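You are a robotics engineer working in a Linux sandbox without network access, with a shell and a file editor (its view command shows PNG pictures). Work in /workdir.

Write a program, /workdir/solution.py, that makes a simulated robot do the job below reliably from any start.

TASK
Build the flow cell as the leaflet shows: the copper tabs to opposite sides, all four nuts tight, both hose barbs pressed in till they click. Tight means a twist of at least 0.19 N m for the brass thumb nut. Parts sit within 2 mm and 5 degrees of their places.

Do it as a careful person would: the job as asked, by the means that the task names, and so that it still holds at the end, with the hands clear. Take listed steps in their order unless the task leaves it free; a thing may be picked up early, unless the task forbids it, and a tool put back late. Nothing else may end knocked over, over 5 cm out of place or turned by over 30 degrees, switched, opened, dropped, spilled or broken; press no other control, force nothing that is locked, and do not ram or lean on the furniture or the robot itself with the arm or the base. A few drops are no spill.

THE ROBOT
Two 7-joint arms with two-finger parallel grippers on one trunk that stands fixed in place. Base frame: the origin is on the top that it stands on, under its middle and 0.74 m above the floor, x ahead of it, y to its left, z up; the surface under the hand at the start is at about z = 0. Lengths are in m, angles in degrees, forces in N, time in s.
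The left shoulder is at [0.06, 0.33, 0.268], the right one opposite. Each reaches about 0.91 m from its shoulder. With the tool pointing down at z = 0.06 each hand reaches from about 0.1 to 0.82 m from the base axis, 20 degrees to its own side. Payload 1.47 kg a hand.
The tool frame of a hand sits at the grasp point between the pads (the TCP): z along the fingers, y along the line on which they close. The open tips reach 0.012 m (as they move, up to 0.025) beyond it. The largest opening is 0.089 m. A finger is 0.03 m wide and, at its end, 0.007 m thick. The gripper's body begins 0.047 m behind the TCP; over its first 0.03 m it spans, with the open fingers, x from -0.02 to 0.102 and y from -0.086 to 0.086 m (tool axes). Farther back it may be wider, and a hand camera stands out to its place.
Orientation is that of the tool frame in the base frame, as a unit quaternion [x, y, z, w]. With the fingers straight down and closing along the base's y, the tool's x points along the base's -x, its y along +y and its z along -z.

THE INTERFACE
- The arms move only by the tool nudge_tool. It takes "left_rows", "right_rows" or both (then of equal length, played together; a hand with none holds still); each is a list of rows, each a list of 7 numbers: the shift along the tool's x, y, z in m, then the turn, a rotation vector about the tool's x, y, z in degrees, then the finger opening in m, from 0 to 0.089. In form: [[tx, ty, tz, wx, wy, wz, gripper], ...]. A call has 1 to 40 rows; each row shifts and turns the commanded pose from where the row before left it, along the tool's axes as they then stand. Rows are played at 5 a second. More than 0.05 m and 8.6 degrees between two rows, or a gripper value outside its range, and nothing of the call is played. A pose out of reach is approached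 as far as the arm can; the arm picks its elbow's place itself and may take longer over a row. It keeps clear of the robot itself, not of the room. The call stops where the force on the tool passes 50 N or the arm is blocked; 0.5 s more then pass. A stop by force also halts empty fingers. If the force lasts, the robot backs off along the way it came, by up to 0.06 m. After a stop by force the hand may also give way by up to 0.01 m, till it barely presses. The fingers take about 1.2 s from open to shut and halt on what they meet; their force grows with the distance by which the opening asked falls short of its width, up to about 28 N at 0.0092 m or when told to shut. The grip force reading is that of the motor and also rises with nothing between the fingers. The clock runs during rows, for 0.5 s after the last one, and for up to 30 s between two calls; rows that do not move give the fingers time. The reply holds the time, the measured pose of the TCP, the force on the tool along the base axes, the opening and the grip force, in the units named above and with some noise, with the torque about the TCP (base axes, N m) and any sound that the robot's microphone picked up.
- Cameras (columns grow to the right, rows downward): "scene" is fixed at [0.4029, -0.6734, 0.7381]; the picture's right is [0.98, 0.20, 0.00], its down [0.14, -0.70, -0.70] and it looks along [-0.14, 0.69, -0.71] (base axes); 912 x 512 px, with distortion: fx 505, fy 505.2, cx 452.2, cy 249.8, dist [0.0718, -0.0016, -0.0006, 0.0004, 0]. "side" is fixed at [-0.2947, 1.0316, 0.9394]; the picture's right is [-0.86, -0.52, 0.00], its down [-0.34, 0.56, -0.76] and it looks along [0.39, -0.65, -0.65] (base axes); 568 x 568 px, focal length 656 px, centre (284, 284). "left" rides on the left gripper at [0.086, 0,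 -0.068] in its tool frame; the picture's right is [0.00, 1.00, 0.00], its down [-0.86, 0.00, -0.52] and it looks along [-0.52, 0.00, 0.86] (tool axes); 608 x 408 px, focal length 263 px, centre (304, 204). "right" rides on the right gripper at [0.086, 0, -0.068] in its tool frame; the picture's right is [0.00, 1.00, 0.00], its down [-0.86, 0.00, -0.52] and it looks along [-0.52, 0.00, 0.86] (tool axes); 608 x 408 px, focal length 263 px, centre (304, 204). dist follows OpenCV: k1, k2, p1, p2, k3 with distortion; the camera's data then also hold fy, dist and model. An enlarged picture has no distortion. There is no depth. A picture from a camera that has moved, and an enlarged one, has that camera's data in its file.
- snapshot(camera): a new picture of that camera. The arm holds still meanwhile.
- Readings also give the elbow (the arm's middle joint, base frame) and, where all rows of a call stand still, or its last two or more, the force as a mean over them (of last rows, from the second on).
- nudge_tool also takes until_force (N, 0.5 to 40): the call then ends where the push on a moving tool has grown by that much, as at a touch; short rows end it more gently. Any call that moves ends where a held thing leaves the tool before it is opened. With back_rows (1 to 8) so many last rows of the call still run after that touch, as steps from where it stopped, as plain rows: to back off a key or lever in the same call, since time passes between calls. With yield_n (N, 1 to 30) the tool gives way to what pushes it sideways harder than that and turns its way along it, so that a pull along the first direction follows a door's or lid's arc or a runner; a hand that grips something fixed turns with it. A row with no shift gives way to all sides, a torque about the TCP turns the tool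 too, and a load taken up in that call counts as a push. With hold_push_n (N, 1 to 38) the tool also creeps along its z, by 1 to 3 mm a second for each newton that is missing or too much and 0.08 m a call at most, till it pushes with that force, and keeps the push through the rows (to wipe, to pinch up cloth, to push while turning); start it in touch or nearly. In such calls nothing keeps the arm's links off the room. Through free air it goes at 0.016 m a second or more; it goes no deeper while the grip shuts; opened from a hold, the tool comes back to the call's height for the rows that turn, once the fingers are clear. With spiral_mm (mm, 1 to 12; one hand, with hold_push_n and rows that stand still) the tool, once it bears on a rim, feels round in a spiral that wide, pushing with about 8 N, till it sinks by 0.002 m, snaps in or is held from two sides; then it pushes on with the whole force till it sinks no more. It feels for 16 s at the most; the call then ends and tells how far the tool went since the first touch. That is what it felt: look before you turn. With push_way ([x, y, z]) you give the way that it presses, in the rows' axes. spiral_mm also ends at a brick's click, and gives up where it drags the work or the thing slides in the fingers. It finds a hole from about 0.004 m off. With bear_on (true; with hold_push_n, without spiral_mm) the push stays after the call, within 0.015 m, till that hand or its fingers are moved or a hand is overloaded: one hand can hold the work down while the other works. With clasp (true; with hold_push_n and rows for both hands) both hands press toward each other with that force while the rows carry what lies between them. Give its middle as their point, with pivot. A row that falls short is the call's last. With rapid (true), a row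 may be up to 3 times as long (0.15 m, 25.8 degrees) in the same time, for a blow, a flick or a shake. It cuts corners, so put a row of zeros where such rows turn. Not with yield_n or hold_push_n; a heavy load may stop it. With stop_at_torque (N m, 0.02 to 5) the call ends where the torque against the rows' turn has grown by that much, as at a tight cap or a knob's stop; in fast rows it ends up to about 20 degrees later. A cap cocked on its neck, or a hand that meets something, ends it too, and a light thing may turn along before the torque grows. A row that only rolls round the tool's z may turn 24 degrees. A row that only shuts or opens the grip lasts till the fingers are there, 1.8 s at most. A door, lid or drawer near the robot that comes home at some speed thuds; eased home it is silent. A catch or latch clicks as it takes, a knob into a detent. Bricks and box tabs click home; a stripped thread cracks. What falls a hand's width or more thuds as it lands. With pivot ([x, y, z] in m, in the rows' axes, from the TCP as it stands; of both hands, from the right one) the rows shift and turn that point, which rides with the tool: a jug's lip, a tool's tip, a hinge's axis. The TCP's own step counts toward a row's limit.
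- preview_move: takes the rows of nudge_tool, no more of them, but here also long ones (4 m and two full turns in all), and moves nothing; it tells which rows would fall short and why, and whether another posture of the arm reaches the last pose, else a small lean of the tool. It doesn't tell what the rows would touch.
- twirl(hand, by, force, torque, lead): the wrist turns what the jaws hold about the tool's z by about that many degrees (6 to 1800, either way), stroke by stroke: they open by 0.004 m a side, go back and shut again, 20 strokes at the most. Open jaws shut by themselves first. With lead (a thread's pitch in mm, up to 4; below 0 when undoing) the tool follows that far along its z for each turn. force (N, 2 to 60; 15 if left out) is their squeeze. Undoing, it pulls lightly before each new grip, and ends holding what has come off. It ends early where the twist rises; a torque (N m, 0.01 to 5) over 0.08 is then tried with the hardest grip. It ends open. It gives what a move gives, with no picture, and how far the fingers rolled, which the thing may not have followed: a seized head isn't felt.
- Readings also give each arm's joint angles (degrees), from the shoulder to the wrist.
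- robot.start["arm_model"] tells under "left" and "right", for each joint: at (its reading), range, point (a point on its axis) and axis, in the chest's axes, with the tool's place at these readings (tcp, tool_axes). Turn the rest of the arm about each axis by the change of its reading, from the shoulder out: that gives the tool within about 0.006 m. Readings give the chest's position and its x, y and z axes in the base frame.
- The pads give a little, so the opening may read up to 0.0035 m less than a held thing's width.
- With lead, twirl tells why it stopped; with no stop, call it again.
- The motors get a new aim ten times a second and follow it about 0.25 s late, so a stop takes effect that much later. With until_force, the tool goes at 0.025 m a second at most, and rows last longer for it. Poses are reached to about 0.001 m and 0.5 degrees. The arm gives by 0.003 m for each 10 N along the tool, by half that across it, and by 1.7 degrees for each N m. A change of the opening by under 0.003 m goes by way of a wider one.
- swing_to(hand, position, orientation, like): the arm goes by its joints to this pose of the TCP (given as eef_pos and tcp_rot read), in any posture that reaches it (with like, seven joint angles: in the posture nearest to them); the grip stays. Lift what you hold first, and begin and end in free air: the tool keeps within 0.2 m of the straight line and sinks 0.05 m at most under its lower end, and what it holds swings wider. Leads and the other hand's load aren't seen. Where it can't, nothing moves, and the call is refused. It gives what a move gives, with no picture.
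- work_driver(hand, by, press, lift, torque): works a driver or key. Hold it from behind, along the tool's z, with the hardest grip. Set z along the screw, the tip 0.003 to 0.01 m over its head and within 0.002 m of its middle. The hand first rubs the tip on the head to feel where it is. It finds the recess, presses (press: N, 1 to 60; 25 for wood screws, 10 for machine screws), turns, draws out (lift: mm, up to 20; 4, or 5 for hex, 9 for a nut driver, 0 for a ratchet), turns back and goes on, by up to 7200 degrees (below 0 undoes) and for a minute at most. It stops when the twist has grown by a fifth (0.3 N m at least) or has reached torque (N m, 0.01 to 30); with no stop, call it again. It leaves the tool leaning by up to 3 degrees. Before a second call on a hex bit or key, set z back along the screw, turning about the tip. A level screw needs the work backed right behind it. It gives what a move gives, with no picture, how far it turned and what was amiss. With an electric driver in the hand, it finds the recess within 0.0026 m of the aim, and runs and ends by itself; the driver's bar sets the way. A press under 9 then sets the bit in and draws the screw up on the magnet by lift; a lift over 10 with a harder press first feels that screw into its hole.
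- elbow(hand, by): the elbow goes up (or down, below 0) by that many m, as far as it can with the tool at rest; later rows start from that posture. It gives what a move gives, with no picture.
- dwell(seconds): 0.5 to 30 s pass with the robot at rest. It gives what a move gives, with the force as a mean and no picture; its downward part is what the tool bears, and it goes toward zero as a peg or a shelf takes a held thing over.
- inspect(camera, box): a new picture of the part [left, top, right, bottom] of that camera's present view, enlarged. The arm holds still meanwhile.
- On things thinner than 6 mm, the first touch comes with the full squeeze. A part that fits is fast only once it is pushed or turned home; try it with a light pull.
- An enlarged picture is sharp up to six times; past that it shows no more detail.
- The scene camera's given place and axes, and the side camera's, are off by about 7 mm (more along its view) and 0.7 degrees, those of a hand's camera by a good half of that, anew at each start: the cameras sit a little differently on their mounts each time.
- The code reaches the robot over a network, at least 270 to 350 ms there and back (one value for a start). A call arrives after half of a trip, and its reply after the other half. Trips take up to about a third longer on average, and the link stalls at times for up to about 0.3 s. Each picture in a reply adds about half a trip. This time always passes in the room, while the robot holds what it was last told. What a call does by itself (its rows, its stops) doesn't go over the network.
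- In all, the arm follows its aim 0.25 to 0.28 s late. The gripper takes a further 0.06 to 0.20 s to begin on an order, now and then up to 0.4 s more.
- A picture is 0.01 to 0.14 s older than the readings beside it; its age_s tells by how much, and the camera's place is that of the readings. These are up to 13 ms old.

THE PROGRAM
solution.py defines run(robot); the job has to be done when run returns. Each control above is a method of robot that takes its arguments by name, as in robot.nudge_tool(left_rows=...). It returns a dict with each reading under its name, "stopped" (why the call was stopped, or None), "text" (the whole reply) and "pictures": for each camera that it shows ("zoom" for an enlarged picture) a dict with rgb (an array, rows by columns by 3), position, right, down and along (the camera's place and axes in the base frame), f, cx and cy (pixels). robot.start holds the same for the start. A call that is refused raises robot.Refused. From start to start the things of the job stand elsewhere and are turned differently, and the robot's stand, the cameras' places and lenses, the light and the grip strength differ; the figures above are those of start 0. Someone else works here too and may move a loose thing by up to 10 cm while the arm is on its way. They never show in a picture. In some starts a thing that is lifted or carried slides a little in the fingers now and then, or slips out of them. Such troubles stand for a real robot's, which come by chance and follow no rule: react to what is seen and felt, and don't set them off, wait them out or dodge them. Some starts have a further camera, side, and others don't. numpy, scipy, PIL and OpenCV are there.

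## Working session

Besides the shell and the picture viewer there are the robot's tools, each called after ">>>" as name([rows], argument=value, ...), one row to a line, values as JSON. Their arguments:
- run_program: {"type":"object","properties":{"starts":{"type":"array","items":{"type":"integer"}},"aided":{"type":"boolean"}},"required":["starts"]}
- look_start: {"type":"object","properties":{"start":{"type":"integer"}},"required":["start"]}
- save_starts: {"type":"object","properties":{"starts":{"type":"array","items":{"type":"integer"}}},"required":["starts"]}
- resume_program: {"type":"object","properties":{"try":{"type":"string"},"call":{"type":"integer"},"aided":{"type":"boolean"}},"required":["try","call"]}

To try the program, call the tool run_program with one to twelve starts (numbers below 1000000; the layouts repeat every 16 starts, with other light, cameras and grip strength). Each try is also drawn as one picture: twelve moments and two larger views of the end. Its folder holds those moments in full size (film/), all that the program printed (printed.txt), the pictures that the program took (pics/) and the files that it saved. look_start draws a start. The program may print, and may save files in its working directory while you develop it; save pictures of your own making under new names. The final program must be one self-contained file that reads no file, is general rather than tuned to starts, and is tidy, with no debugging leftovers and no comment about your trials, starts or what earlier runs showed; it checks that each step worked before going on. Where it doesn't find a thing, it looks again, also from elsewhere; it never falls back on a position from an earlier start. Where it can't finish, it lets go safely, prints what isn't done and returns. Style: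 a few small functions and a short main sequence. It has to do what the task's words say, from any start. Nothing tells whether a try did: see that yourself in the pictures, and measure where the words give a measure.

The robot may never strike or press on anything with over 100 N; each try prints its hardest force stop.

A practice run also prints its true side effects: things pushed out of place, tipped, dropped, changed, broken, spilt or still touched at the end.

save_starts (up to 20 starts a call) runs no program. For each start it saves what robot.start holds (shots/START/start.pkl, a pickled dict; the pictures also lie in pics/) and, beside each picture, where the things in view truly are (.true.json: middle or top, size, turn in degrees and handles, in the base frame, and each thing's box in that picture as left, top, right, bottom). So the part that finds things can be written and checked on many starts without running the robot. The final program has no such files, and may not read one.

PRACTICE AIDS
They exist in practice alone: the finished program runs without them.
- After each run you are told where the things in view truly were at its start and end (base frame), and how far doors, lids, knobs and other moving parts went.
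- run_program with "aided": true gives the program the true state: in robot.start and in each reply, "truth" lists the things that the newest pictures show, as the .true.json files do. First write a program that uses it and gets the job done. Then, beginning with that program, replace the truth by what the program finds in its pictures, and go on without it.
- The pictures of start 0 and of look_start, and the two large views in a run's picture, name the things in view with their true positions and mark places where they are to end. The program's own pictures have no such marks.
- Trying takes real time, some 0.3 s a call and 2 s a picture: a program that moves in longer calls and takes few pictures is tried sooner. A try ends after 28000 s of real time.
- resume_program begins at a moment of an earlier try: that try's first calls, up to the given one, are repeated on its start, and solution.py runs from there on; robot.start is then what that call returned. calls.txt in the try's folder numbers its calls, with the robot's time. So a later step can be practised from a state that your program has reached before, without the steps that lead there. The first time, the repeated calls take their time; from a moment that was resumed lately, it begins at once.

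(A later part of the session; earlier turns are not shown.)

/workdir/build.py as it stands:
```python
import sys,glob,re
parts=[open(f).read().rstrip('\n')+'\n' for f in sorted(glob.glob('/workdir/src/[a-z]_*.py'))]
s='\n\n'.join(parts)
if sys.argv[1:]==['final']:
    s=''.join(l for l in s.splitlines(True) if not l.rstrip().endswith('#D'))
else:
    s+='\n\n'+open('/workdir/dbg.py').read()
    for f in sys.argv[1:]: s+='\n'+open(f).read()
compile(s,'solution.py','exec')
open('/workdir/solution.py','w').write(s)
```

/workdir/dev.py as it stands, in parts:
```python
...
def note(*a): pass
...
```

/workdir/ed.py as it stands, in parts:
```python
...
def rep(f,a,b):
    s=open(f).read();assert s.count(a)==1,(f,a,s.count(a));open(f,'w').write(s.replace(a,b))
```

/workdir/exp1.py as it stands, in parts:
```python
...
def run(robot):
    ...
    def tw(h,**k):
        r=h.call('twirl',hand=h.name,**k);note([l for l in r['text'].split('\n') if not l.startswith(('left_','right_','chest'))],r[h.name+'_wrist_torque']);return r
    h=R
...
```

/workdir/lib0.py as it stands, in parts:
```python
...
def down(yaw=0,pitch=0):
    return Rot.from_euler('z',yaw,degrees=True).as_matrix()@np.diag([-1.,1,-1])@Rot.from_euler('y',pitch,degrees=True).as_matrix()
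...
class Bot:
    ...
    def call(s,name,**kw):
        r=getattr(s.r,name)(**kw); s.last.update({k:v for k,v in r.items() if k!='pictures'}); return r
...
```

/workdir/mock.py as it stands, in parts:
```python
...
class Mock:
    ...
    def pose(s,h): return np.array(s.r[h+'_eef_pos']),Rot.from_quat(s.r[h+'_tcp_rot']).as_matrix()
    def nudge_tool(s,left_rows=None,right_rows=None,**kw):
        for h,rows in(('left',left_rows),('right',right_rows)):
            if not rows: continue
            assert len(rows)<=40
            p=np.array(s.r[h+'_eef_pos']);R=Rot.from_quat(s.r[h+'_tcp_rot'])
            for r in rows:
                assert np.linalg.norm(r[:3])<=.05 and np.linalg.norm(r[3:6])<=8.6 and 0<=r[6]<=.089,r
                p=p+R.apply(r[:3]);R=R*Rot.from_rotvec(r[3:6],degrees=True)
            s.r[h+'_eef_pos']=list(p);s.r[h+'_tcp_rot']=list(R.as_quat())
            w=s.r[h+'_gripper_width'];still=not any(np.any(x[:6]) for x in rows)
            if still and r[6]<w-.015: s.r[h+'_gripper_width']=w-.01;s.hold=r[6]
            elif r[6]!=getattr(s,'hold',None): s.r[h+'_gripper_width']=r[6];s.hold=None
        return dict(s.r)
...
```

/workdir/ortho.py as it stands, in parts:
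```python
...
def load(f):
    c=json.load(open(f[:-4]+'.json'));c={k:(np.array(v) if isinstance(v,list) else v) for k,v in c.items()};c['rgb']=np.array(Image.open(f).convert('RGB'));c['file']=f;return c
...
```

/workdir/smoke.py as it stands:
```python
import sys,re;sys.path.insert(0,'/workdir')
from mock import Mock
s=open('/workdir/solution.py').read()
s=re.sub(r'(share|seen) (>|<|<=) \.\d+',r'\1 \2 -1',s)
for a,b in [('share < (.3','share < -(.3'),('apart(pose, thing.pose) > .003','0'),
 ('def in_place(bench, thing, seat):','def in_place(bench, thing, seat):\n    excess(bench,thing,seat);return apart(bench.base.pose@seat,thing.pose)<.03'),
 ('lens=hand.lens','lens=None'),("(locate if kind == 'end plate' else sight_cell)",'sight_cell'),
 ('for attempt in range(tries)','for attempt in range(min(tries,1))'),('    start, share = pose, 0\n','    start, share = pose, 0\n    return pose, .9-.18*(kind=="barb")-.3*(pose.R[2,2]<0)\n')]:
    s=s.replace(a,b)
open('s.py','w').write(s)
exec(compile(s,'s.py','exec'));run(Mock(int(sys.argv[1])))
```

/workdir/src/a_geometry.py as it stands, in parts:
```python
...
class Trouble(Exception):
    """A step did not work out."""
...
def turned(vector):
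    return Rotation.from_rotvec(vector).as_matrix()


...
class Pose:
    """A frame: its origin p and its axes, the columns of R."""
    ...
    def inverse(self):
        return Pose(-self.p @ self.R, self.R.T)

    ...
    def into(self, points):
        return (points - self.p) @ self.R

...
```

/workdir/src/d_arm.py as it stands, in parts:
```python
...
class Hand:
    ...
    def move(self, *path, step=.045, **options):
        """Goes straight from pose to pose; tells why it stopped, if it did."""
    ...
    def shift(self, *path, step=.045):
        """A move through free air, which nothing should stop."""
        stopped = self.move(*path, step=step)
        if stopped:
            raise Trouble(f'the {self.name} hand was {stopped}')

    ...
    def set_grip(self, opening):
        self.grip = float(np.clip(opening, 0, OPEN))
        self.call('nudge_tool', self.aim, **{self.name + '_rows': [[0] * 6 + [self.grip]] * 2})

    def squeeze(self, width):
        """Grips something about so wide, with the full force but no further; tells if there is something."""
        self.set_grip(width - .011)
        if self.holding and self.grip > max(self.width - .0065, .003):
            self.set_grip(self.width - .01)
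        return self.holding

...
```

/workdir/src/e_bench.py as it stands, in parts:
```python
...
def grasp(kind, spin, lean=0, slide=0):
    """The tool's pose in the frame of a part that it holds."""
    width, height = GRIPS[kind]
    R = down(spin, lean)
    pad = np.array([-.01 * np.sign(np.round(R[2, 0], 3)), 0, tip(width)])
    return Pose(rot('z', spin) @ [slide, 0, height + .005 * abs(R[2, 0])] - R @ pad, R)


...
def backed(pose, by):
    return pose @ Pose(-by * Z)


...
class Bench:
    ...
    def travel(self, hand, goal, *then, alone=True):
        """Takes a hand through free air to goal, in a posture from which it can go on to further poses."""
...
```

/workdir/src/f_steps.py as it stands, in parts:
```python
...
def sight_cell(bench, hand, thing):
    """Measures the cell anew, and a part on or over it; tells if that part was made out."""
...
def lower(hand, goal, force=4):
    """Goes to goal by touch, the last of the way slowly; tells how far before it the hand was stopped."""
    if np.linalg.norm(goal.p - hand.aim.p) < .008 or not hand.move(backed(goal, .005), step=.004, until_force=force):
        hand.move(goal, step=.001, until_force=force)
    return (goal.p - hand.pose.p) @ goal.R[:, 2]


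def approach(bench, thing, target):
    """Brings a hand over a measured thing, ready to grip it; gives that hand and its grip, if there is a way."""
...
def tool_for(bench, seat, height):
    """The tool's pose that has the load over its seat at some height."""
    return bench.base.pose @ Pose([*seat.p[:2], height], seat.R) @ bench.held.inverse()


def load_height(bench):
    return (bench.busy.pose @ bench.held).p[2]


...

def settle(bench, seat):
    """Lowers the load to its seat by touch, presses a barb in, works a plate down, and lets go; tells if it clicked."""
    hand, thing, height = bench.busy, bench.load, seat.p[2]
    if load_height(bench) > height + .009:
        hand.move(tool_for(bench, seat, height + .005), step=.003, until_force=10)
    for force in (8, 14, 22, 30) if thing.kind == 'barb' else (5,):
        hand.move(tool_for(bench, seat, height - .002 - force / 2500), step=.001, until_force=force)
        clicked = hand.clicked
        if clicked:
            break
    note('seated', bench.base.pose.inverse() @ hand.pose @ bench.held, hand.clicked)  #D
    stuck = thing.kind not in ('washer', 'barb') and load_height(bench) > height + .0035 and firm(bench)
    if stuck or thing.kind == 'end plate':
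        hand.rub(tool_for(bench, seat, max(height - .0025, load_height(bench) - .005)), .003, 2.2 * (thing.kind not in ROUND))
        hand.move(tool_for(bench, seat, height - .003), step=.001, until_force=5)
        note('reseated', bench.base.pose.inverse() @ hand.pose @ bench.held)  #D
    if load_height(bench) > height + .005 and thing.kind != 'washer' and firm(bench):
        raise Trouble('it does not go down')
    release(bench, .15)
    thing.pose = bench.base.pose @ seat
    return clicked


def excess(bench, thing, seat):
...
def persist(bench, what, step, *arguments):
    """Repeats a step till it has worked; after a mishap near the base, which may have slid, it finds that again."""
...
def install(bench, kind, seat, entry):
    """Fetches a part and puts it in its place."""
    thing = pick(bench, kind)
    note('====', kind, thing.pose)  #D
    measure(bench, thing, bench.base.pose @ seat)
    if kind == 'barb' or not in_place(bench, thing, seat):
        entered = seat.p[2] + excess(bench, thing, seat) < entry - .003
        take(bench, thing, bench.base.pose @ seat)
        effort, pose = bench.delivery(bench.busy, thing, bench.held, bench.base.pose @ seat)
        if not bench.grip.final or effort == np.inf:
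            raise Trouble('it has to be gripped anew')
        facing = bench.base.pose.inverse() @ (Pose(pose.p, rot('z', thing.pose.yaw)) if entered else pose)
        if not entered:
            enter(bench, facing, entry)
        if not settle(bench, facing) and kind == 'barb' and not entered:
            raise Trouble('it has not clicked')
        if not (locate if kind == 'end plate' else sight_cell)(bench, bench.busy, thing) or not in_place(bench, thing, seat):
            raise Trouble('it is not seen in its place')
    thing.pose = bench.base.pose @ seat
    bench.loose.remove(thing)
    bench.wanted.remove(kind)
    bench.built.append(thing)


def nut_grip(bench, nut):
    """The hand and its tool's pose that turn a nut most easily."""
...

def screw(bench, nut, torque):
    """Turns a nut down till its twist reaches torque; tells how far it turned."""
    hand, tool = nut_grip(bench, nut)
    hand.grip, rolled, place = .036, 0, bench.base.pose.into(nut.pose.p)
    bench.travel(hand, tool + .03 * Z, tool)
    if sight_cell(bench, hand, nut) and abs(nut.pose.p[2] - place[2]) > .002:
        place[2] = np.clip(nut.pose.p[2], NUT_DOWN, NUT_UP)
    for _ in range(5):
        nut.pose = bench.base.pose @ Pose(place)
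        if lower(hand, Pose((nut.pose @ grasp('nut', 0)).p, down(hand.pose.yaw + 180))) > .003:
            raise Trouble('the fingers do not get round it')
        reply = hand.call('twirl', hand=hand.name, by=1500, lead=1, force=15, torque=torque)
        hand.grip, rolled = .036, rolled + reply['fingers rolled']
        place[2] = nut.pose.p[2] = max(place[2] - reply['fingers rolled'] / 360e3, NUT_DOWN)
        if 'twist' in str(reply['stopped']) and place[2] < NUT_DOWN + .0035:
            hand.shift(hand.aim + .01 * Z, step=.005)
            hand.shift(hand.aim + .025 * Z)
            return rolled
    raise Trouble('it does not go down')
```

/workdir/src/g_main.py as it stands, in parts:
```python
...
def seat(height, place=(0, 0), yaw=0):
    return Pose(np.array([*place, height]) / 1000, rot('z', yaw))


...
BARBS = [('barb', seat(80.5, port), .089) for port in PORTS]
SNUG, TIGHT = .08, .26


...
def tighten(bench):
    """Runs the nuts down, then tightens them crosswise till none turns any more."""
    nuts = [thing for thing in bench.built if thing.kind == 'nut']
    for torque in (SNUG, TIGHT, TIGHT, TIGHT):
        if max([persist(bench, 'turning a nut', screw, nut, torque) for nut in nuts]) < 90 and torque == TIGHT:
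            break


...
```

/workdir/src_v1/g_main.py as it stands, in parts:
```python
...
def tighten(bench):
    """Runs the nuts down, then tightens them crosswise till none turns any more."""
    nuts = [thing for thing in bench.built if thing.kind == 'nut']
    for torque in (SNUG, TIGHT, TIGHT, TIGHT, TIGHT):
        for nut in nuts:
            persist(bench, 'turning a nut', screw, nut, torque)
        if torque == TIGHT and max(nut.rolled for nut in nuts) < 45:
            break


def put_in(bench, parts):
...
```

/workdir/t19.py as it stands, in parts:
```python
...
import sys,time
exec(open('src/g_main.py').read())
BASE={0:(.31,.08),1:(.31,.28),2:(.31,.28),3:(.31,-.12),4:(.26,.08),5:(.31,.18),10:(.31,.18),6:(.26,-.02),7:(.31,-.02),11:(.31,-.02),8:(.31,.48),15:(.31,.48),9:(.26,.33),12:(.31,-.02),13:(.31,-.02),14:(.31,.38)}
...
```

```bash
cd /workdir && cat ed.py && grep -h -o "'heard': '[^']*'" runs/030_*/log.txt runs/025_*/log.txt | sort | uniq -c; cat > e1.py <<'EOF'
from ed import rep
f = 'src/f_steps.py'
rep(f, '''def settle(bench, seat):
    """Lowers the load to its seat by touch, presses a barb in, works a plate down, and lets go; tells if it clicked."""
    hand, thing, height = bench.busy, bench.load, seat.p[2]
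    if load_height(bench) > height + .009:
        hand.move(tool_for(bench, seat, height + .005), step=.003, until_force=10)
    for force in (8, 14, 22, 30) if thing.kind == 'barb' else (5,):
        hand.move(tool_for(bench, seat, height - .002 - force / 2500), step=.001, until_force=force)
        clicked = hand.clicked
        if clicked:
            break
    note('seated', bench.base.pose.inverse() @ hand.pose @ bench.held, hand.clicked)  #D
''', '''def withstands(hand):
    """Tries what a hand grips with a light pull."""
    rest, pulled = hand.aim, hand.aim + .0035 * Z
    hand.move(pulled, pulled, pulled, step=.001)
    pull = -hand.force[2]
    hand.move(rest, step=.001)
    return pull > 3.5


def press(bench, seat, again):
    """Presses the load on its seat; a barb ever harder, till it clicks. Tells if it is home."""
    hand, barb = bench.busy, bench.load.kind == 'barb'
    for force in (8, 14, 22, 30) if barb else (5,):
        hand.move(tool_for(bench, seat, seat.p[2] - .002 - force / 2500), step=.001, until_force=force)
        if hand.clicked or not barb:
            return True
    return again and withstands(hand)


def settle(bench, seat, again):
    """Lowers the load to its seat by touch, works a plate down, and lets go."""
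    hand, thing, height = bench.busy, bench.load, seat.p[2]
    if load_height(bench) > height + .009:
        hand.move(tool_for(bench, seat, height + .005), step=.003, until_force=10)
    home = press(bench, seat, again)
    note('seated', bench.base.pose.inverse() @ hand.pose @ bench.held, hand.clicked)  #D
''')
rep(f, '''    thing.pose = bench.base.pose @ seat
    return clicked
''', '''    thing.pose = bench.base.pose @ seat
    if not home:
        raise Trouble('it has not clicked')
''')
rep(f, '''        if not settle(bench, facing) and kind == 'barb' and not entered:
            raise Trouble('it has not clicked')
''', '''        settle(bench, facing, entered)
''')
rep(f, '''def screw(bench, nut, torque):
    """Turns a nut down till its twist reaches torque; tells how far it turned."""
''', '''def screw(bench, nut, by, torques):
    """Turns a nut down, by some degrees for each of the torques, till its twist reaches one; tells how far it turned."""
''')
rep(f, '''    for _ in range(5):
        nut.pose = bench.base.pose @ Pose(place)
''', '''    for torque in torques:
        nut.pose = bench.base.pose @ Pose(place)
''')
rep(f, "by=1500, lead=1, force=15, torque=torque)", "by=by, lead=1, force=15, torque=torque)")
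rep(f, '''            return rolled
    raise Trouble('it does not go down')''', '''            return rolled
    raise Trouble('it does not get tight')''')
f = 'src/g_main.py'
rep(f, "SNUG, TIGHT = .08, .26\n", "SNUG, TIGHT = (.08,) * 5, (.26, .26, .24, .22, .205)  # N m; a weak grip slips before the higher ones\n")
rep(f, '''    for torque in (SNUG, TIGHT, TIGHT, TIGHT):
        if max([persist(bench, 'turning a nut', screw, nut, torque) for nut in nuts]) < 90 and torque == TIGHT:
            break
''', '''    for nut in nuts:
        persist(bench, 'running a nut down', screw, nut, 1500, SNUG)
    for _ in range(3):
        if max([persist(bench, 'tightening a nut', screw, nut, 360, TIGHT) for nut in nuts]) < 90:
            break
''')
EOF
python3 e1.py; cat > x5.py <<'EOF'
_put_in = put_in
def put_in(bench, parts):
    _put_in(bench, parts)
    if parts is BARBS:
        note('==== job done; measuring')
        with suppress(Trouble):
            gauge(bench)
def gauge(bench):
    for nut in [t for t in bench.built if t.kind == 'nut']:
        hand, tool = nut_grip(bench, nut)
        hand.grip, place = .036, bench.base.pose.into(nut.pose.p)
        bench.travel(hand, tool + .03 * Z, tool)
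        sight_cell(bench, hand, nut)
        nut.pose = bench.base.pose @ Pose(place)
        if lower(hand, Pose((nut.pose @ grasp('nut', 0)).p, down(hand.pose.yaw + 180))) < .003:
            tz = lambda r: r[hand.name + '_wrist_torque'][2]
            go = lambda a, g: hand.call('nudge_tool', **{hand.name + '_rows': [[0, 0, 0, 0, 0, a, g]] + [[0] * 6 + [g]] * 5})
            curve, turn = [(-1, tz(go(0, .036))), (0, tz(go(0, 0)))], 0
            for a in (1, 1, 1, 1, 2, 2, 2, 3, 3, 4):
                turn += a
                curve.append((turn, tz(go(a, 0))))
                if abs(curve[-1][1]) >= .24: break
            note('GAUGE', ' '.join('%d:%.2f' % c for c in curve))
            hand.set_grip(.036)
        hand.shift(hand.aim + .01 * Z, step=.005)
        hand.shift(hand.aim + .04 * Z)
    barb = [t for t in bench.built if t.kind == 'barb'][0]
    hand, grip = approach(bench, barb, None)
    if hand:
        tool = barb.pose @ grip.pose
        hand.shift(backed(tool, .024))
        if lower(hand, tool) < .002 and hand.squeeze(grip.width):
            note('GAUGE pull', withstands(hand))
            hand.move(hand.aim + -.005 * Z, step=.001, until_force=8)
            note('GAUGE clicked again', hand.clicked)
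        hand.set_grip(grip.width + .007)
        hand.shift(backed(hand.aim, .014), step=.005)
        hand.shift(hand.aim + .04 * Z)
EOF
python3 build.py nt.py && cat smoke.sh && time sh smoke.sh 0 2>&1 | tail -5; grep -n "twirl\|torque" mock.py
```

```text
def sub(f,a,b,new):
    s=open(f).read();i=s.index(a);j=s.index(b,i) if b else len(s)
    open(f,'w').write(s[:i]+new+s[j:])
def rep(f,a,b):
    s=open(f).read();assert s.count(a)==1,(f,a,s.count(a));open(f,'w').write(s.replace(a,b))
     35 'heard': 'snap'
      4 'heard': 'thud'
mkdir -p /tmp/m && cd /tmp/m && rm -f log.txt *.jpg *.pkl && python3 /workdir/smoke.py ${1:-0}
putting in the washer: it is not where it seemed to be
The flow cell is built.
41:    def twirl(s,**kw): return dict(s.r,text='',stopped='the twist',**{'fingers rolled':2400 if kw['torque']<.1 else 20})
real	1m5.231s
user	1m4.168s
sys	0m2.309s
```

```bash
cd /workdir && python3 build.py x5.py && time sh smoke.sh 0 2>&1 | tail -5; grep GAUGE /tmp/m/log.txt; cp -r src src_v6
```

```text
putting in the washer: it is not where it seemed to be
The flow cell is built.
822 0s GAUGE -1:0.01 0:0.01 1:0.01 2:0.01 3:0.01 4:0.01 6:0.01 8:0.01 10:0.01 13:0.01 16:0.01 20:0.01
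842 0s GAUGE -1:0.01 0:0.01 1:0.01 2:0.01 3:0.01 4:0.01 6:0.01 8:0.01 10:0.01 13:0.01 16:0.01 20:0.01
863 0s GAUGE -1:0.01 0:0.01 1:0.01 2:0.01 3:0.01 4:0.01 6:0.01 8:0.01 10:0.01 13:0.01 16:0.01 20:0.01
885 0s GAUGE -1:0.04 0:0.04 1:0.04 2:0.04 3:0.04 4:0.04 6:0.04 8:0.04 10:0.04 13:0.04 16:0.04 20:0.04
896 0s GAUGE pull False
897 0s GAUGE clicked again True
real	1m12.452s
user	1m9.494s
sys	0m2.529s
```

>>> run_program(starts=[57,48,52,55,58,65,66,69,73,76,79,89], aided=false)

```text
start 57: the program ran to its end; ended at 4326 s after 1438 calls; force stops 0; side effects: none; picture: runs/031_start57/film.png
truly, at the start (base frame, m): current collector middle [0.344, 0.647, 0.016], turned 2.0 degrees; graphite plate middle [0.337, 0.475, 0.023], turned -53.0 degrees; gasket middle [0.334, 0.477, 0.015], turned 2.0 degrees; membrane frame middle [0.083, 0.714, 0.016], turned 22.0 degrees; gasket middle [0.179, 0.477, 0.015], turned 22.0 degrees; graphite plate middle [0.561, 0.668, 0.006], turned -100.0 degrees; current collector middle [0.346, 0.562, 0.016], turned 2.0 degrees; insulator plate middle [0.115, 0.635, 0.017], turned 22.0 degrees; end plate middle [0.223, 0.082, 0.013], turned -166.0 degrees; spring washer middle [0.13, 0.401, 0.004], turned 154.0 degrees; spring washer middle [0.463, -0.048, 0.004], turned -3.0 degrees; spring washer middle [0.362, 0.371, 0.004], turned -115.0 degrees; spring washer middle [0.369, -0.164, 0.004], turned 110.0 degrees; brass thumb nut middle [0.519, 0.014, 0.007], turned -129.0 degrees; brass thumb nut middle [0.374, 0.276, 0.007], turned -89.0 degrees; brass thumb nut middle [0.331, -0.003, 0.018], turned -134.0 degrees
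truly, at the end (base frame, m): current collector middle [0.261, 0.344, 0.02], turned 92.0 degrees; graphite plate middle [0.262, 0.33, 0.048], turned -88.0 degrees; gasket middle [0.261, 0.329, 0.035], turned 92.0 degrees; membrane frame middle [0.261, 0.33, 0.038], turned -88.0 degrees; gasket middle [0.262, 0.329, 0.041], turned -88.0 degrees; graphite plate middle [0.261, 0.329, 0.027], turned 92.0 degrees; current collector middle [0.262, 0.315, 0.056], turned -88.0 degrees; insulator plate middle [0.262, 0.33, 0.06], turned 92.0 degrees; end plate middle [0.261, 0.329, 0.075], turned 92.0 degrees; spring washer middle [0.23, 0.276, 0.078], turned -117.0 degrees; spring washer middle [0.226, 0.381, 0.078], turned 155.0 degrees; spring washer middle [0.293, 0.383, 0.078], turned 34.0 degrees; spring washer middle [0.296, 0.279, 0.078], turned -147.0 degrees; brass thumb nut middle [0.227, 0.38, 0.089], turned -16.0 degrees; brass thumb nut middle [0.23, 0.277, 0.089], turned 176.0 degrees; brass thumb nut middle [0.296, 0.279, 0.089], turned -25.0 degrees
putting in the gasket: it slipped out of the fingers
putting in the gasket: it has to be gripped anew
putting in the gasket: it slipped out of the fingers
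putting in the gasket: it has to be gripped anew
putting in the gasket: it slipped out of the fingers
putting in the washer: it has to be gripped anew
putting in the barb: it has not clicked
putting in the barb: the fingers meet something beside it
putting in the barb: it has to be gripped anew
putting in the barb: it has to be gripped anew
putting in the barb: it has to be gripped anew
The flow cell is built.

start 48: the program did not end by itself; ended at 151 s after 81 calls; force stops 0; side effects: none; picture: runs/031_start48/film.png
truly, at the start (base frame, m): current collector middle [0.458, 0.421, 0.016], turned -2.0 degrees; graphite plate middle [0.34, 0.547, 0.006], turned 158.0 degrees; gasket middle [0.438, 0.251, 0.015], turned -2.0 degrees; membrane frame middle [0.179, 0.512, 0.016], turned 13.0 degrees; gasket middle [0.237, 0.264, 0.015], turned 13.0 degrees; graphite plate middle [0.595, 0.442, 0.006], turned -164.0 degrees; current collector middle [0.456, 0.336, 0.016], turned -2.0 degrees; insulator plate middle [0.198, 0.429, 0.017], turned 13.0 degrees; end plate middle [0.155, -0.167, 0.013], turned 130.0 degrees; spring washer middle [0.467, 0.172, 0.004], turned -32.0 degrees; spring washer middle [0.488, 0.011, 0.004], turned -104.0 degrees; spring washer middle [0.494, -0.073, 0.004], turned -111.0 degrees; spring washer middle [0.25, -0.038, 0.004], turned -32.0 degrees; brass thumb nut middle [0.413, 0.136, 0.007], turned 14.0 degrees; brass thumb nut middle [0.354, 0.204, 0.007], turned -172.0 degrees; brass thumb nut middle [0.423, 0.084, 0.007], turned 14.0 degrees
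truly, at the end (base frame, m): current collector middle [0.458, 0.421, 0.016], turned -2.0 degrees; graphite plate middle [0.34, 0.547, 0.006], turned 158.0 degrees; gasket middle [0.438, 0.251, 0.015], turned -2.0 degrees; membrane frame middle [0.179, 0.512, 0.016], turned 13.0 degrees; gasket middle [0.237, 0.264, 0.015], turned 13.0 degrees; graphite plate middle [0.595, 0.442, 0.006], turned -164.0 degrees; current collector middle [0.456, 0.336, 0.016], turned -2.0 degrees; insulator plate middle [0.198, 0.429, 0.017], turned 13.0 degrees; end plate middle [0.155, -0.167, 0.013], turned 130.0 degrees; spring washer middle [0.467, 0.172, 0.004], turned -32.0 degrees; spring washer middle [0.488, 0.011, 0.004], turned -104.0 degrees; spring washer middle [0.494, -0.073, 0.004], turned -111.0 degrees; spring washer middle [0.25, -0.038, 0.004], turned -32.0 degrees; brass thumb nut middle [0.413, 0.136, 0.007], turned 14.0 degrees; brass thumb nut middle [0.354, 0.204, 0.007], turned -172.0 degrees; brass thumb nut middle [0.423, 0.084, 0.007], turned 14.0 degrees

start 52: the program ran to its end; ended at 2620 s after 1015 calls; force stops 0; side effects: none; picture: runs/031_start52/film.png
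truly, at the start (base frame, m): current collector middle [0.403, 0.427, 0.016], turned -4.0 degrees; graphite plate middle [0.119, 0.066, 0.006], turned -81.0 degrees; gasket middle [0.377, 0.259, 0.015], turned -4.0 degrees; membrane frame middle [0.215, 0.528, 0.016], turned -5.0 degrees; gasket middle [0.191, 0.274, 0.015], turned -5.0 degrees; graphite plate middle [0.358, 0.268, 0.023], turned -161.0 degrees; current collector middle [0.397, 0.343, 0.016], turned -4.0 degrees; insulator plate middle [0.207, 0.444, 0.017], turned -5.0 degrees; end plate middle [0.17, -0.143, 0.013], turned -51.0 degrees; spring washer middle [0.568, -0.231, 0.004], turned -1.0 degrees; spring washer middle [0.385, 0.058, 0.004], turned 25.0 degrees; spring washer middle [0.34, -0.269, 0.015], turned 142.0 degrees; spring washer middle [0.273, -0.121, 0.004], turned -144.0 degrees; brass thumb nut middle [0.429, 0.045, 0.007], turned -154.0 degrees; brass thumb nut middle [0.459, -0.18, 0.007], turned -110.0 degrees; brass thumb nut middle [0.403, -0.009, 0.007], turned 18.0 degrees
truly, at the end (base frame, m): current collector middle [0.259, 0.065, 0.056], turned -90.0 degrees; graphite plate middle [0.259, 0.079, 0.028], turned 90.0 degrees; gasket middle [0.259, 0.08, 0.041], turned -90.0 degrees; membrane frame middle [0.259, 0.08, 0.038], turned 90.0 degrees; gasket middle [0.259, 0.08, 0.035], turned -90.0 degrees; graphite plate middle [0.26, 0.08, 0.048], turned -90.0 degrees; current collector middle [0.259, 0.095, 0.02], turned 90.0 degrees; insulator plate middle [0.259, 0.079, 0.06], turned -90.0 degrees; end plate middle [0.26, 0.079, 0.075], turned 90.0 degrees; spring washer middle [0.226, 0.131, 0.078], turned 44.0 degrees; spring washer middle [0.292, 0.028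, 0.078], turned 158.0 degrees; spring washer middle [0.227, 0.028, 0.078], turned -110.0 degrees; spring washer middle [0.293, 0.131, 0.078], turned -131.0 degrees; brass thumb nut middle [0.226, 0.132, 0.089], turned -134.0 degrees; brass thumb nut middle [0.292, 0.132, 0.089], turned 2.0 degrees; brass thumb nut middle [0.292, 0.028, 0.089], turned 175.0 degrees
putting in the gasket: it slipped out of the fingers
The flow cell is built.

start 55: the program ran to its end; ended at 2654 s after 1039 calls; force stops 0; side effects: none; picture: runs/031_start55/film.png
truly, at the start (base frame, m): current collector middle [0.428, 0.322, 0.016], turned -2.0 degrees; graphite plate middle [0.456, 0.187, 0.02], turned 164.0 degrees; gasket middle [0.41, 0.152, 0.026], turned -2.0 degrees; membrane frame middle [0.239, 0.407, 0.016], turned 4.0 degrees; gasket middle [0.257, 0.153, 0.015], turned 4.0 degrees; graphite plate middle [0.392, 0.398, 0.02], turned -24.0 degrees; current collector middle [0.425, 0.237, 0.016], turned -2.0 degrees; insulator plate middle [0.245, 0.322, 0.017], turned 4.0 degrees; end plate middle [0.3, -0.191, 0.013], turned -103.0 degrees; spring washer middle [0.247, -0.406, 0.004], turned -145.0 degrees; spring washer middle [0.236, 0.081, 0.004], turned -66.0 degrees; spring washer middle [0.12, -0.083, 0.004], turned -29.0 degrees; spring washer middle [0.378, -0.348, 0.015], turned 142.0 degrees; brass thumb nut middle [0.425, -0.33, 0.018], turned 83.0 degrees; brass thumb nut middle [0.263, -0.345, 0.007], turned -179.0 degrees; brass thumb nut middle [0.546, -0.408, 0.007], turned 81.0 degrees
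truly, at the end (base frame, m): current collector middle [0.31, -0.006, 0.02], turned 89.0 degrees; graphite plate middle [0.309, -0.02, 0.028], turned -90.0 degrees; gasket middle [0.31, -0.02, 0.035], turned 89.0 degrees; membrane frame middle [0.309, -0.02, 0.038], turned 89.0 degrees; gasket middle [0.309, -0.02, 0.041], turned 90.0 degrees; graphite plate middle [0.309, -0.02, 0.049], turned 89.0 degrees; current collector middle [0.309, -0.035, 0.056], turned -90.0 degrees; insulator plate middle [0.309, -0.02, 0.06], turned -90.0 degrees; end plate middle [0.309, -0.021, 0.075], turned -90.0 degrees; spring washer middle [0.341, -0.072, 0.078], turned 16.0 degrees; spring washer middle [0.276, -0.071, 0.078], turned -165.0 degrees; spring washer middle [0.276, 0.032, 0.078], turned -83.0 degrees; spring washer middle [0.342, 0.031, 0.078], turned 82.0 degrees; brass thumb nut middle [0.276, -0.072, 0.089], turned -69.0 degrees; brass thumb nut middle [0.343, 0.032, 0.089], turned 173.0 degrees; brass thumb nut middle [0.277, 0.032, 0.089], turned 85.0 degrees
putting in the washer: the fingers missed it
putting in the washer: it has to be gripped anew
The flow cell is built.

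start 58: the program ran to its end; ended at 2932 s after 1144 calls; force stops 1, the hardest at 50 N; side effects: none; picture: runs/031_start58/film.png
truly, at the start (base frame, m): current collector middle [0.4, 0.502, 0.016], turned 0.0 degrees; graphite plate middle [0.43, 0.224, 0.006], turned -98.0 degrees; gasket middle [0.386, 0.332, 0.015], turned 0.0 degrees; membrane frame middle [0.179, 0.535, 0.016], turned -2.0 degrees; gasket middle [0.171, 0.28, 0.015], turned -2.0 degrees; graphite plate middle [0.13, 0.651, 0.006], turned -3.0 degrees; current collector middle [0.4, 0.417, 0.016], turned 0.0 degrees; insulator plate middle [0.176, 0.45, 0.017], turned -2.0 degrees; end plate middle [0.283, -0.001, 0.013], turned 161.0 degrees; spring washer middle [0.472, -0.243, 0.004], turned -10.0 degrees; spring washer middle [0.478, 0.364, 0.004], turned 83.0 degrees; spring washer middle [0.459, 0.049, 0.015], turned 87.0 degrees; spring washer middle [0.594, -0.139, 0.004], turned 14.0 degrees; brass thumb nut middle [0.432, -0.285, 0.007], turned 12.0 degrees; brass thumb nut middle [0.452, -0.108, 0.018], turned 24.0 degrees; brass thumb nut middle [0.498, 0.035, 0.007], turned -163.0 degrees
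truly, at the end (base frame, m): current collector middle [0.31, 0.164, 0.056], turned -90.0 degrees; graphite plate middle [0.31, 0.179, 0.028], turned 90.0 degrees; gasket middle [0.31, 0.179, 0.041], turned -91.0 degrees; membrane frame middle [0.31, 0.179, 0.038], turned -90.0 degrees; gasket middle [0.31, 0.179, 0.035], turned -90.0 degrees; graphite plate middle [0.31, 0.179, 0.049], turned -90.0 degrees; current collector middle [0.31, 0.194, 0.02], turned 90.0 degrees; insulator plate middle [0.31, 0.179, 0.06], turned -90.0 degrees; end plate middle [0.31, 0.179, 0.075], turned -90.0 degrees; spring washer middle [0.343, 0.231, 0.078], turned 89.0 degrees; spring washer middle [0.342, 0.127, 0.079], turned -158.0 degrees; spring washer middle [0.277, 0.127, 0.078], turned -46.0 degrees; spring washer middle [0.277, 0.23, 0.078], turned -179.0 degrees; brass thumb nut middle [0.343, 0.127, 0.089], turned 176.0 degrees; brass thumb nut middle [0.277, 0.127, 0.089], turned 21.0 degrees; brass thumb nut middle [0.277, 0.231, 0.089], turned -112.0 degrees
putting in the collector: it slipped out of the fingers
putting in the gasket: it slipped out of the fingers
putting in the gasket: the left hand was stopped in row 12 (left hand): the force on the tool passed its limit at 50 N (the readings are from after the stop); the commanded pose is now the measured one
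putting in the washer: it is not seen in its place
putting in the barb: it slipped out of the fingers
putting in the barb: it is not where it seemed to be
The flow cell is built.

start 65: the program ran to its end; ended at 3473 s after 1416 calls; force stops 0; side effects: none; picture: runs/031_start65/film.png
truly, at the start (base frame, m): current collector middle [0.321, 0.655, 0.016], turned 18.0 degrees; graphite plate middle [0.371, 0.54, 0.023], turned 173.0 degrees; gasket middle [0.361, 0.489, 0.015], turned 18.0 degrees; membrane frame middle [0.152, 0.688, 0.016], turned 18.0 degrees; gasket middle [0.233, 0.447, 0.017], turned 18.0 degrees; graphite plate middle [0.288, 0.48, 0.022], turned 116.0 degrees; current collector middle [0.348, 0.575, 0.016], turned 18.0 degrees; insulator plate middle [0.179, 0.608, 0.017], turned 18.0 degrees; end plate middle [0.285, 0.055, 0.013], turned -86.0 degrees; spring washer middle [0.197, 0.254, 0.004], turned -61.0 degrees; spring washer middle [0.314, 0.16, 0.004], turned 50.0 degrees; spring washer middle [0.433, 0.192, 0.004], turned -112.0 degrees; spring washer middle [0.296, -0.05, 0.004], turned -146.0 degrees; brass thumb nut middle [0.44, 0.02, 0.018], turned -18.0 degrees; brass thumb nut middle [0.411, 0.278, 0.007], turned 60.0 degrees; brass thumb nut middle [0.236, -0.055, 0.007], turned -6.0 degrees
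truly, at the end (base frame, m): current collector middle [0.31, 0.295, 0.02], turned 90.0 degrees; graphite plate middle [0.31, 0.28, 0.028], turned 90.0 degrees; gasket middle [0.31, 0.28, 0.035], turned -90.0 degrees; membrane frame middle [0.31, 0.28, 0.038], turned -90.0 degrees; gasket middle [0.31, 0.28, 0.041], turned -90.0 degrees; graphite plate middle [0.31, 0.28, 0.048], turned -90.0 degrees; current collector middle [0.31, 0.265, 0.056], turned -90.0 degrees; insulator plate middle [0.31, 0.28, 0.06], turned 90.0 degrees; end plate middle [0.31, 0.28, 0.075], turned 90.0 degrees; spring washer middle [0.277, 0.227, 0.078], turned -88.0 degrees; spring washer middle [0.344, 0.332, 0.078], turned 55.0 degrees; spring washer middle [0.342, 0.228, 0.078], turned 158.0 degrees; spring washer middle [0.278, 0.332, 0.078], turned -90.0 degrees; brass thumb nut middle [0.277, 0.228, 0.089], turned -68.0 degrees; brass thumb nut middle [0.343, 0.332, 0.089], turned -116.0 degrees; brass thumb nut middle [0.277, 0.332, 0.089], turned -1.0 degrees
uncovering the parts: the fingers meet something beside it
uncovering the parts: the fingers meet something beside it
uncovering the parts: the fingers meet something beside it
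uncovering the parts: no hand gets at it where it lies
putting in the gasket: it is not where it seemed to be
putting in the gasket: it has to be gripped anew
putting in the graphite: the fingers meet something beside it
putting in the graphite: the fingers meet something beside it
putting in the graphite: the fingers meet something beside it
putting in the graphite: it slipped out of the fingers
putting in the washer: it slipped out of the fingers
putting in the washer: the fingers missed it
putting in the barb: it slipped out of the fingers
putting in the barb: the fingers missed it
putting in the barb: the fingers meet something beside it
putting in the barb: it has to be gripped anew
The flow cell is built.

start 66: the program ran to its end; ended at 2501 s after 978 calls; force stops 0; side effects: none; picture: runs/031_start66/film.png
truly, at the start (base frame, m): current collector middle [0.431, 0.58, 0.016], turned 3.0 degrees; graphite plate middle [0.465, 0.641, 0.016], turned 107.0 degrees; gasket middle [0.426, 0.41, 0.015], turned 3.0 degrees; membrane frame middle [0.159, 0.665, 0.016], turned 23.0 degrees; gasket middle [0.261, 0.431, 0.026], turned 23.0 degrees; graphite plate middle [0.293, 0.45, 0.021], turned 27.0 degrees; current collector middle [0.436, 0.496, 0.016], turned 3.0 degrees; insulator plate middle [0.192, 0.587, 0.017], turned 23.0 degrees; end plate middle [0.162, -0.065, 0.013], turned 20.0 degrees; spring washer middle [0.188, 0.077, 0.004], turned 20.0 degrees; spring washer middle [0.31, 0.029, 0.004], turned 20.0 degrees; spring washer middle [0.396, 0.257, 0.004], turned 33.0 degrees; spring washer middle [0.257, 0.122, 0.004], turned -6.0 degrees; brass thumb nut middle [0.334, 0.154, 0.007], turned -88.0 degrees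; brass thumb nut middle [0.47, -0.192, 0.007], turned 161.0 degrees; brass thumb nut middle [0.46, 0.24, 0.007], turned 144.0 degrees
truly, at the end (base frame, m): current collector middle [0.31, 0.265, 0.056], turned -90.0 degrees; graphite plate middle [0.31, 0.28, 0.049], turned 90.0 degrees; gasket middle [0.31, 0.28, 0.042], turned 90.0 degrees; membrane frame middle [0.31, 0.279, 0.038], turned 90.0 degrees; gasket middle [0.31, 0.28, 0.035], turned 90.0 degrees; graphite plate middle [0.31, 0.279, 0.028], turned -90.0 degrees; current collector middle [0.31, 0.295, 0.02], turned 90.0 degrees; insulator plate middle [0.31, 0.28, 0.06], turned -90.0 degrees; end plate middle [0.31, 0.279, 0.076], turned 90.0 degrees; spring washer middle [0.277, 0.331, 0.079], turned -118.0 degrees; spring washer middle [0.343, 0.332, 0.079], turned 36.0 degrees; spring washer middle [0.277, 0.227, 0.079], turned -131.0 degrees; spring washer middle [0.343, 0.228, 0.079], turned -51.0 degrees; brass thumb nut middle [0.277, 0.228, 0.089], turned -52.0 degrees; brass thumb nut middle [0.277, 0.332, 0.089], turned 83.0 degrees; brass thumb nut middle [0.343, 0.332, 0.089], turned -160.0 degrees
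The flow cell is built.

start 69: the program ran to its end; ended at 2569 s after 979 calls; force stops 0; side effects: none; picture: runs/031_start69/film.png
truly, at the start (base frame, m): current collector middle [0.421, 0.533, 0.016], turned -3.0 degrees; graphite plate middle [0.42, 0.387, 0.023], turned 91.0 degrees; gasket middle [0.4, 0.36, 0.015], turned -5.0 degrees; membrane frame middle [0.28, 0.58, 0.016], turned -4.0 degrees; gasket middle [0.263, 0.326, 0.015], turned -4.0 degrees; graphite plate middle [0.176, 0.631, 0.006], turned 91.0 degrees; current collector middle [0.416, 0.456, 0.016], turned 3.0 degrees; insulator plate middle [0.274, 0.495, 0.017], turned -4.0 degrees; end plate middle [0.113, 0.142, 0.013], turned 57.0 degrees; spring washer middle [0.217, 0.203, 0.004], turned -112.0 degrees; spring washer middle [0.407, -0.142, 0.015], turned -87.0 degrees; spring washer middle [0.548, -0.064, 0.004], turned 112.0 degrees; spring washer middle [0.31, -0.094, 0.004], turned -117.0 degrees; brass thumb nut middle [0.399, 0.202, 0.007], turned -61.0 degrees; brass thumb nut middle [0.421, 0.145, 0.007], turned 66.0 degrees; brass thumb nut middle [0.441, -0.254, 0.007], turned 114.0 degrees
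truly, at the end (base frame, m): current collector middle [0.31, 0.195, 0.02], turned 90.0 degrees; graphite plate middle [0.31, 0.18, 0.048], turned 90.0 degrees; gasket middle [0.31, 0.18, 0.035], turned -90.0 degrees; membrane frame middle [0.31, 0.181, 0.038], turned -90.0 degrees; gasket middle [0.31, 0.18, 0.041], turned 90.0 degrees; graphite plate middle [0.31, 0.18, 0.028], turned -90.0 degrees; current collector middle [0.31, 0.166, 0.056], turned -90.0 degrees; insulator plate middle [0.31, 0.18, 0.06], turned -90.0 degrees; end plate middle [0.31, 0.181, 0.075], turned 90.0 degrees; spring washer middle [0.343, 0.128, 0.078], turned 157.0 degrees; spring washer middle [0.277, 0.129, 0.078], turned -111.0 degrees; spring washer middle [0.278, 0.232, 0.078], turned 177.0 degrees; spring washer middle [0.343, 0.232, 0.078], turned 126.0 degrees; brass thumb nut middle [0.343, 0.232, 0.089], turned -60.0 degrees; brass thumb nut middle [0.277, 0.128, 0.089], turned 86.0 degrees; brass thumb nut middle [0.277, 0.232, 0.089], turned 29.0 degrees
putting in the nut: the fingers missed it
The flow cell is built.

start 73: the program ran to its end; ended at 2950 s after 1170 calls; force stops 0; side effects: none; picture: runs/031_start73/film.png
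truly, at the start (base frame, m): current collector middle [0.344, 0.647, 0.016], turned 2.0 degrees; graphite plate middle [0.337, 0.475, 0.023], turned -53.0 degrees; gasket middle [0.334, 0.477, 0.015], turned 2.0 degrees; membrane frame middle [0.083, 0.714, 0.016], turned 22.0 degrees; gasket middle [0.179, 0.477, 0.015], turned 22.0 degrees; graphite plate middle [0.561, 0.668, 0.006], turned -100.0 degrees; current collector middle [0.346, 0.562, 0.016], turned 2.0 degrees; insulator plate middle [0.115, 0.635, 0.017], turned 22.0 degrees; end plate middle [0.223, 0.082, 0.013], turned -166.0 degrees; spring washer middle [0.13, 0.401, 0.004], turned 154.0 degrees; spring washer middle [0.463, -0.048, 0.004], turned -3.0 degrees; spring washer middle [0.362, 0.371, 0.004], turned -115.0 degrees; spring washer middle [0.369, -0.164, 0.004], turned 110.0 degrees; brass thumb nut middle [0.519, 0.014, 0.007], turned -129.0 degrees; brass thumb nut middle [0.374, 0.276, 0.007], turned -89.0 degrees; brass thumb nut middle [0.331, -0.003, 0.018], turned -134.0 degrees
truly, at the end (base frame, m): current collector middle [0.26, 0.345, 0.02], turned 90.0 degrees; graphite plate middle [0.26, 0.33, 0.048], turned -90.0 degrees; gasket middle [0.259, 0.33, 0.035], turned -90.0 degrees; membrane frame middle [0.26, 0.33, 0.038], turned -90.0 degrees; gasket middle [0.26, 0.33, 0.041], turned -90.0 degrees; graphite plate middle [0.26, 0.33, 0.028], turned 90.0 degrees; current collector middle [0.26, 0.315, 0.056], turned -90.0 degrees; insulator plate middle [0.26, 0.33, 0.06], turned 90.0 degrees; end plate middle [0.26, 0.33, 0.075], turned -90.0 degrees; spring washer middle [0.227, 0.277, 0.078], turned 170.0 degrees; spring washer middle [0.227, 0.382, 0.078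], turned 162.0 degrees; spring washer middle [0.292, 0.278, 0.078], turned 99.0 degrees; brass thumb nut middle [0.227, 0.382, 0.089], turned -153.0 degrees; brass thumb nut middle [0.293, 0.382, 0.089], turned 145.0 degrees; brass thumb nut middle [0.293, 0.278, 0.089], turned -132.0 degrees; brass thumb nut middle [0.227, 0.278, 0.089], turned 175.0 degrees
putting in the membrane: it slipped out of the fingers
putting in the end plate: it slipped out of the fingers
putting in the washer: it has to be gripped anew
putting in the nut: it slipped out of the fingers
putting in the nut: it has to be gripped anew
putting in the nut: it has to be gripped anew
putting in the barb: it has not clicked
The flow cell is built.

start 76: the program ran to its end; ended at 2687 s after 1070 calls; force stops 0; side effects: none; picture: runs/031_start76/film.png
truly, at the start (base frame, m): current collector middle [0.441, 0.327, 0.016], turned 5.0 degrees; graphite plate middle [0.45, 0.023, 0.006], turned -24.0 degrees; gasket middle [0.442, 0.156, 0.015], turned 5.0 degrees; membrane frame middle [0.307, 0.396, 0.016], turned -14.0 degrees; gasket middle [0.245, 0.149, 0.015], turned -14.0 degrees; graphite plate middle [0.483, 0.407, 0.006], turned 94.0 degrees; current collector middle [0.449, 0.242, 0.016], turned 5.0 degrees; insulator plate middle [0.286, 0.314, 0.017], turned -14.0 degrees; end plate middle [0.206, -0.238, 0.013], turned 50.0 degrees; spring washer middle [0.276, 0.079, 0.004], turned -159.0 degrees; spring washer middle [0.547, -0.277, 0.004], turned -10.0 degrees; spring washer middle [0.445, -0.22, 0.015], turned 41.0 degrees; spring washer middle [0.316, -0.175, 0.004], turned -3.0 degrees; brass thumb nut middle [0.165, 0.055, 0.007],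 turned -96.0 degrees; brass thumb nut middle [0.46, -0.444, 0.007], turned 49.0 degrees; brass thumb nut middle [0.381, -0.238, 0.018], turned 21.0 degrees
truly, at the end (base frame, m): current collector middle [0.31, -0.035, 0.056], turned -90.0 degrees; graphite plate middle [0.31, -0.02, 0.049], turned -90.0 degrees; gasket middle [0.31, -0.02, 0.042], turned 90.0 degrees; membrane frame middle [0.31, -0.02, 0.038], turned 90.0 degrees; gasket middle [0.31, -0.02, 0.035], turned 90.0 degrees; graphite plate middle [0.31, -0.02, 0.028], turned -90.0 degrees; current collector middle [0.31, -0.005, 0.02], turned 90.0 degrees; insulator plate middle [0.31, -0.02, 0.06], turned 90.0 degrees; end plate middle [0.31, -0.021, 0.076], turned -90.0 degrees; spring washer middle [0.276, -0.072, 0.079], turned -53.0 degrees; spring washer middle [0.276, 0.032, 0.079], turned 36.0 degrees; spring washer middle [0.343, 0.031, 0.079], turned 108.0 degrees; spring washer middle [0.343, -0.072, 0.079], turned 72.0 degrees; brass thumb nut middle [0.277, 0.032, 0.089], turned 117.0 degrees; brass thumb nut middle [0.343, -0.072, 0.089], turned -136.0 degrees; brass thumb nut middle [0.343, 0.032, 0.089], turned -85.0 degrees
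putting in the graphite: the fingers meet something beside it
putting in the graphite: the fingers meet something beside it
putting in the graphite: the fingers meet something beside it
putting in the graphite: no hand gets at it where it lies
putting in the nut: the fingers missed it
putting in the nut: it has to be gripped anew
The flow cell is built.

start 79: the program ran to its end; ended at 2943 s after 1166 calls; force stops 0; side effects: none; picture: runs/031_start79/film.png
truly, at the start (base frame, m): current collector middle [0.301, 0.806, 0.016], turned 10.0 degrees; graphite plate middle [0.309, 0.792, 0.023], turned -154.0 degrees; gasket middle [0.315, 0.636, 0.015], turned 10.0 degrees; membrane frame middle [0.139, 0.865, 0.016], turned 10.0 degrees; gasket middle [0.182, 0.614, 0.015], turned 11.0 degrees; graphite plate middle [0.251, 0.636, 0.023], turned -146.0 degrees; current collector middle [0.315, 0.723, 0.016], turned 10.0 degrees; insulator plate middle [0.153, 0.781, 0.017], turned 10.0 degrees; end plate middle [0.212, 0.227, 0.013], turned -142.0 degrees; spring washer middle [0.381, 0.291, 0.015], turned 157.0 degrees; spring washer middle [0.438, 0.383, 0.004], turned 0.0 degrees; spring washer middle [0.324, 0.156, 0.004], turned -124.0 degrees; spring washer middle [0.305, 0.085, 0.004], turned -85.0 degrees; brass thumb nut middle [0.623, 0.191, 0.007], turned -13.0 degrees; brass thumb nut middle [0.532, 0.18, 0.007], turned 93.0 degrees; brass thumb nut middle [0.474, 0.279, 0.012], turned 26.0 degrees
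truly, at the end (base frame, m): current collector middle [0.31, 0.495, 0.02], turned 90.0 degrees; graphite plate middle [0.31, 0.48, 0.028], turned -90.0 degrees; gasket middle [0.31, 0.48, 0.041], turned -91.0 degrees; membrane frame middle [0.309, 0.48, 0.038], turned -90.0 degrees; gasket middle [0.31, 0.48, 0.035], turned 90.0 degrees; graphite plate middle [0.31, 0.48, 0.048], turned -90.0 degrees; current collector middle [0.309, 0.465, 0.056], turned -91.0 degrees; insulator plate middle [0.31, 0.48, 0.06], turned 89.0 degrees; end plate middle [0.31, 0.48, 0.075], turned -90.0 degrees; spring washer middle [0.277, 0.428, 0.078], turned 167.0 degrees; spring washer middle [0.343, 0.427, 0.078], turned 121.0 degrees; spring washer middle [0.277, 0.531, 0.078], turned -75.0 degrees; brass thumb nut middle [0.342, 0.428, 0.089], turned 179.0 degrees; brass thumb nut middle [0.277, 0.532, 0.089], turned -110.0 degrees; brass thumb nut middle [0.276, 0.428, 0.089], turned 117.0 degrees; brass thumb nut middle [0.343, 0.532, 0.089], turned -138.0 degrees
putting in the washer: it is not where it seemed to be
putting in the nut: the fingers missed it
putting in the nut: it is not where it seemed to be
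putting in the nut: it has to be gripped anew
The flow cell is built.

start 89: the program ran to its end; ended at 2062 s after 1123 calls; force stops 0; side effects: none; picture: runs/031_start89/film.png
truly, at the start (base frame, m): current collector middle [0.344, 0.647, 0.016], turned 1.0 degrees; graphite plate middle [0.337, 0.475, 0.023], turned -53.0 degrees; gasket middle [0.334, 0.477, 0.015], turned 2.0 degrees; membrane frame middle [0.084, 0.714, 0.016], turned 22.0 degrees; gasket middle [0.179, 0.477, 0.015], turned 22.0 degrees; graphite plate middle [0.561, 0.668, 0.006], turned -100.0 degrees; current collector middle [0.346, 0.562, 0.016], turned 1.0 degrees; insulator plate middle [0.116, 0.635, 0.017], turned 22.0 degrees; end plate middle [0.223, 0.082, 0.013], turned -166.0 degrees; spring washer middle [0.13, 0.401, 0.004], turned 154.0 degrees; spring washer middle [0.463, -0.048, 0.004], turned -3.0 degrees; spring washer middle [0.362, 0.371, 0.004], turned -115.0 degrees; spring washer middle [0.369, -0.164, 0.004], turned 110.0 degrees; brass thumb nut middle [0.519, 0.014, 0.007], turned -129.0 degrees; brass thumb nut middle [0.374, 0.275, 0.007], turned -89.0 degrees; brass thumb nut middle [0.331, -0.003, 0.018], turned -134.0 degrees
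truly, at the end (base frame, m): current collector middle [0.259, 0.345, 0.021], turned 90.0 degrees; graphite plate middle [0.259, 0.33, 0.049], turned -90.0 degrees; gasket middle [0.259, 0.33, 0.035], turned 90.0 degrees; membrane frame middle [0.259, 0.33, 0.038], turned -90.0 degrees; gasket middle [0.259, 0.33, 0.041], turned 90.0 degrees; graphite plate middle [0.259, 0.33, 0.028], turned 90.0 degrees; current collector middle [0.259, 0.314, 0.056], turned -90.0 degrees; insulator plate middle [0.259, 0.329, 0.06], turned 90.0 degrees; end plate middle [0.26, 0.33, 0.076], turned 90.0 degrees; spring washer middle [0.226, 0.277, 0.079], turned 168.0 degrees; spring washer middle [0.226, 0.382, 0.079], turned 162.0 degrees; spring washer middle [0.293, 0.381, 0.079], turned -75.0 degrees; spring washer middle [0.292, 0.278, 0.079], turned -46.0 degrees; brass thumb nut middle [0.585, 0.14, 0.01], turned 48.0 degrees; brass thumb nut middle [0.292, 0.382, 0.095], turned -23.0 degrees; brass thumb nut middle [0.226, 0.382, 0.095], turned -171.0 degrees
putting in the collector: it slipped out of the fingers
putting in the collector: it slipped out of the fingers
putting in the graphite: it slipped out of the fingers
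putting in the gasket: it slipped out of the fingers
putting in the gasket: it has to be gripped anew
putting in the graphite: the fingers meet something beside it
putting in the washer: it has to be gripped anew
putting in the washer: it slipped out of the fingers
putting in the nut: it slipped out of the fingers
putting in the nut: the fingers missed it
putting in the nut: it is not where it seemed to be
putting in the nut: no hand gets at it where it lies
putting in the nut: no hand gets at it where it lies
putting in the nut: no hand gets at it where it lies
putting in the nut: no hand gets at it where it lies
putting in the nut: no hand gets at it where it lies
putting in the nut: no hand gets at it where it lies
putting in the nut: no hand gets at it where it lies
putting in the nut: no hand gets at it where it lies
putting in the nut: no hand gets at it where it lies
putting in the nut: no hand gets at it where it lies
putting in the nut: no hand gets at it where it lies
putting in the nut: no hand gets at it where it lies
putting in the nut: no hand gets at it where it lies
putting in the nut: no hand gets at it where it lies
Stopped: putting in the nut did not work. Not put in: nut, barb, barb. The nuts are not tight.
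```

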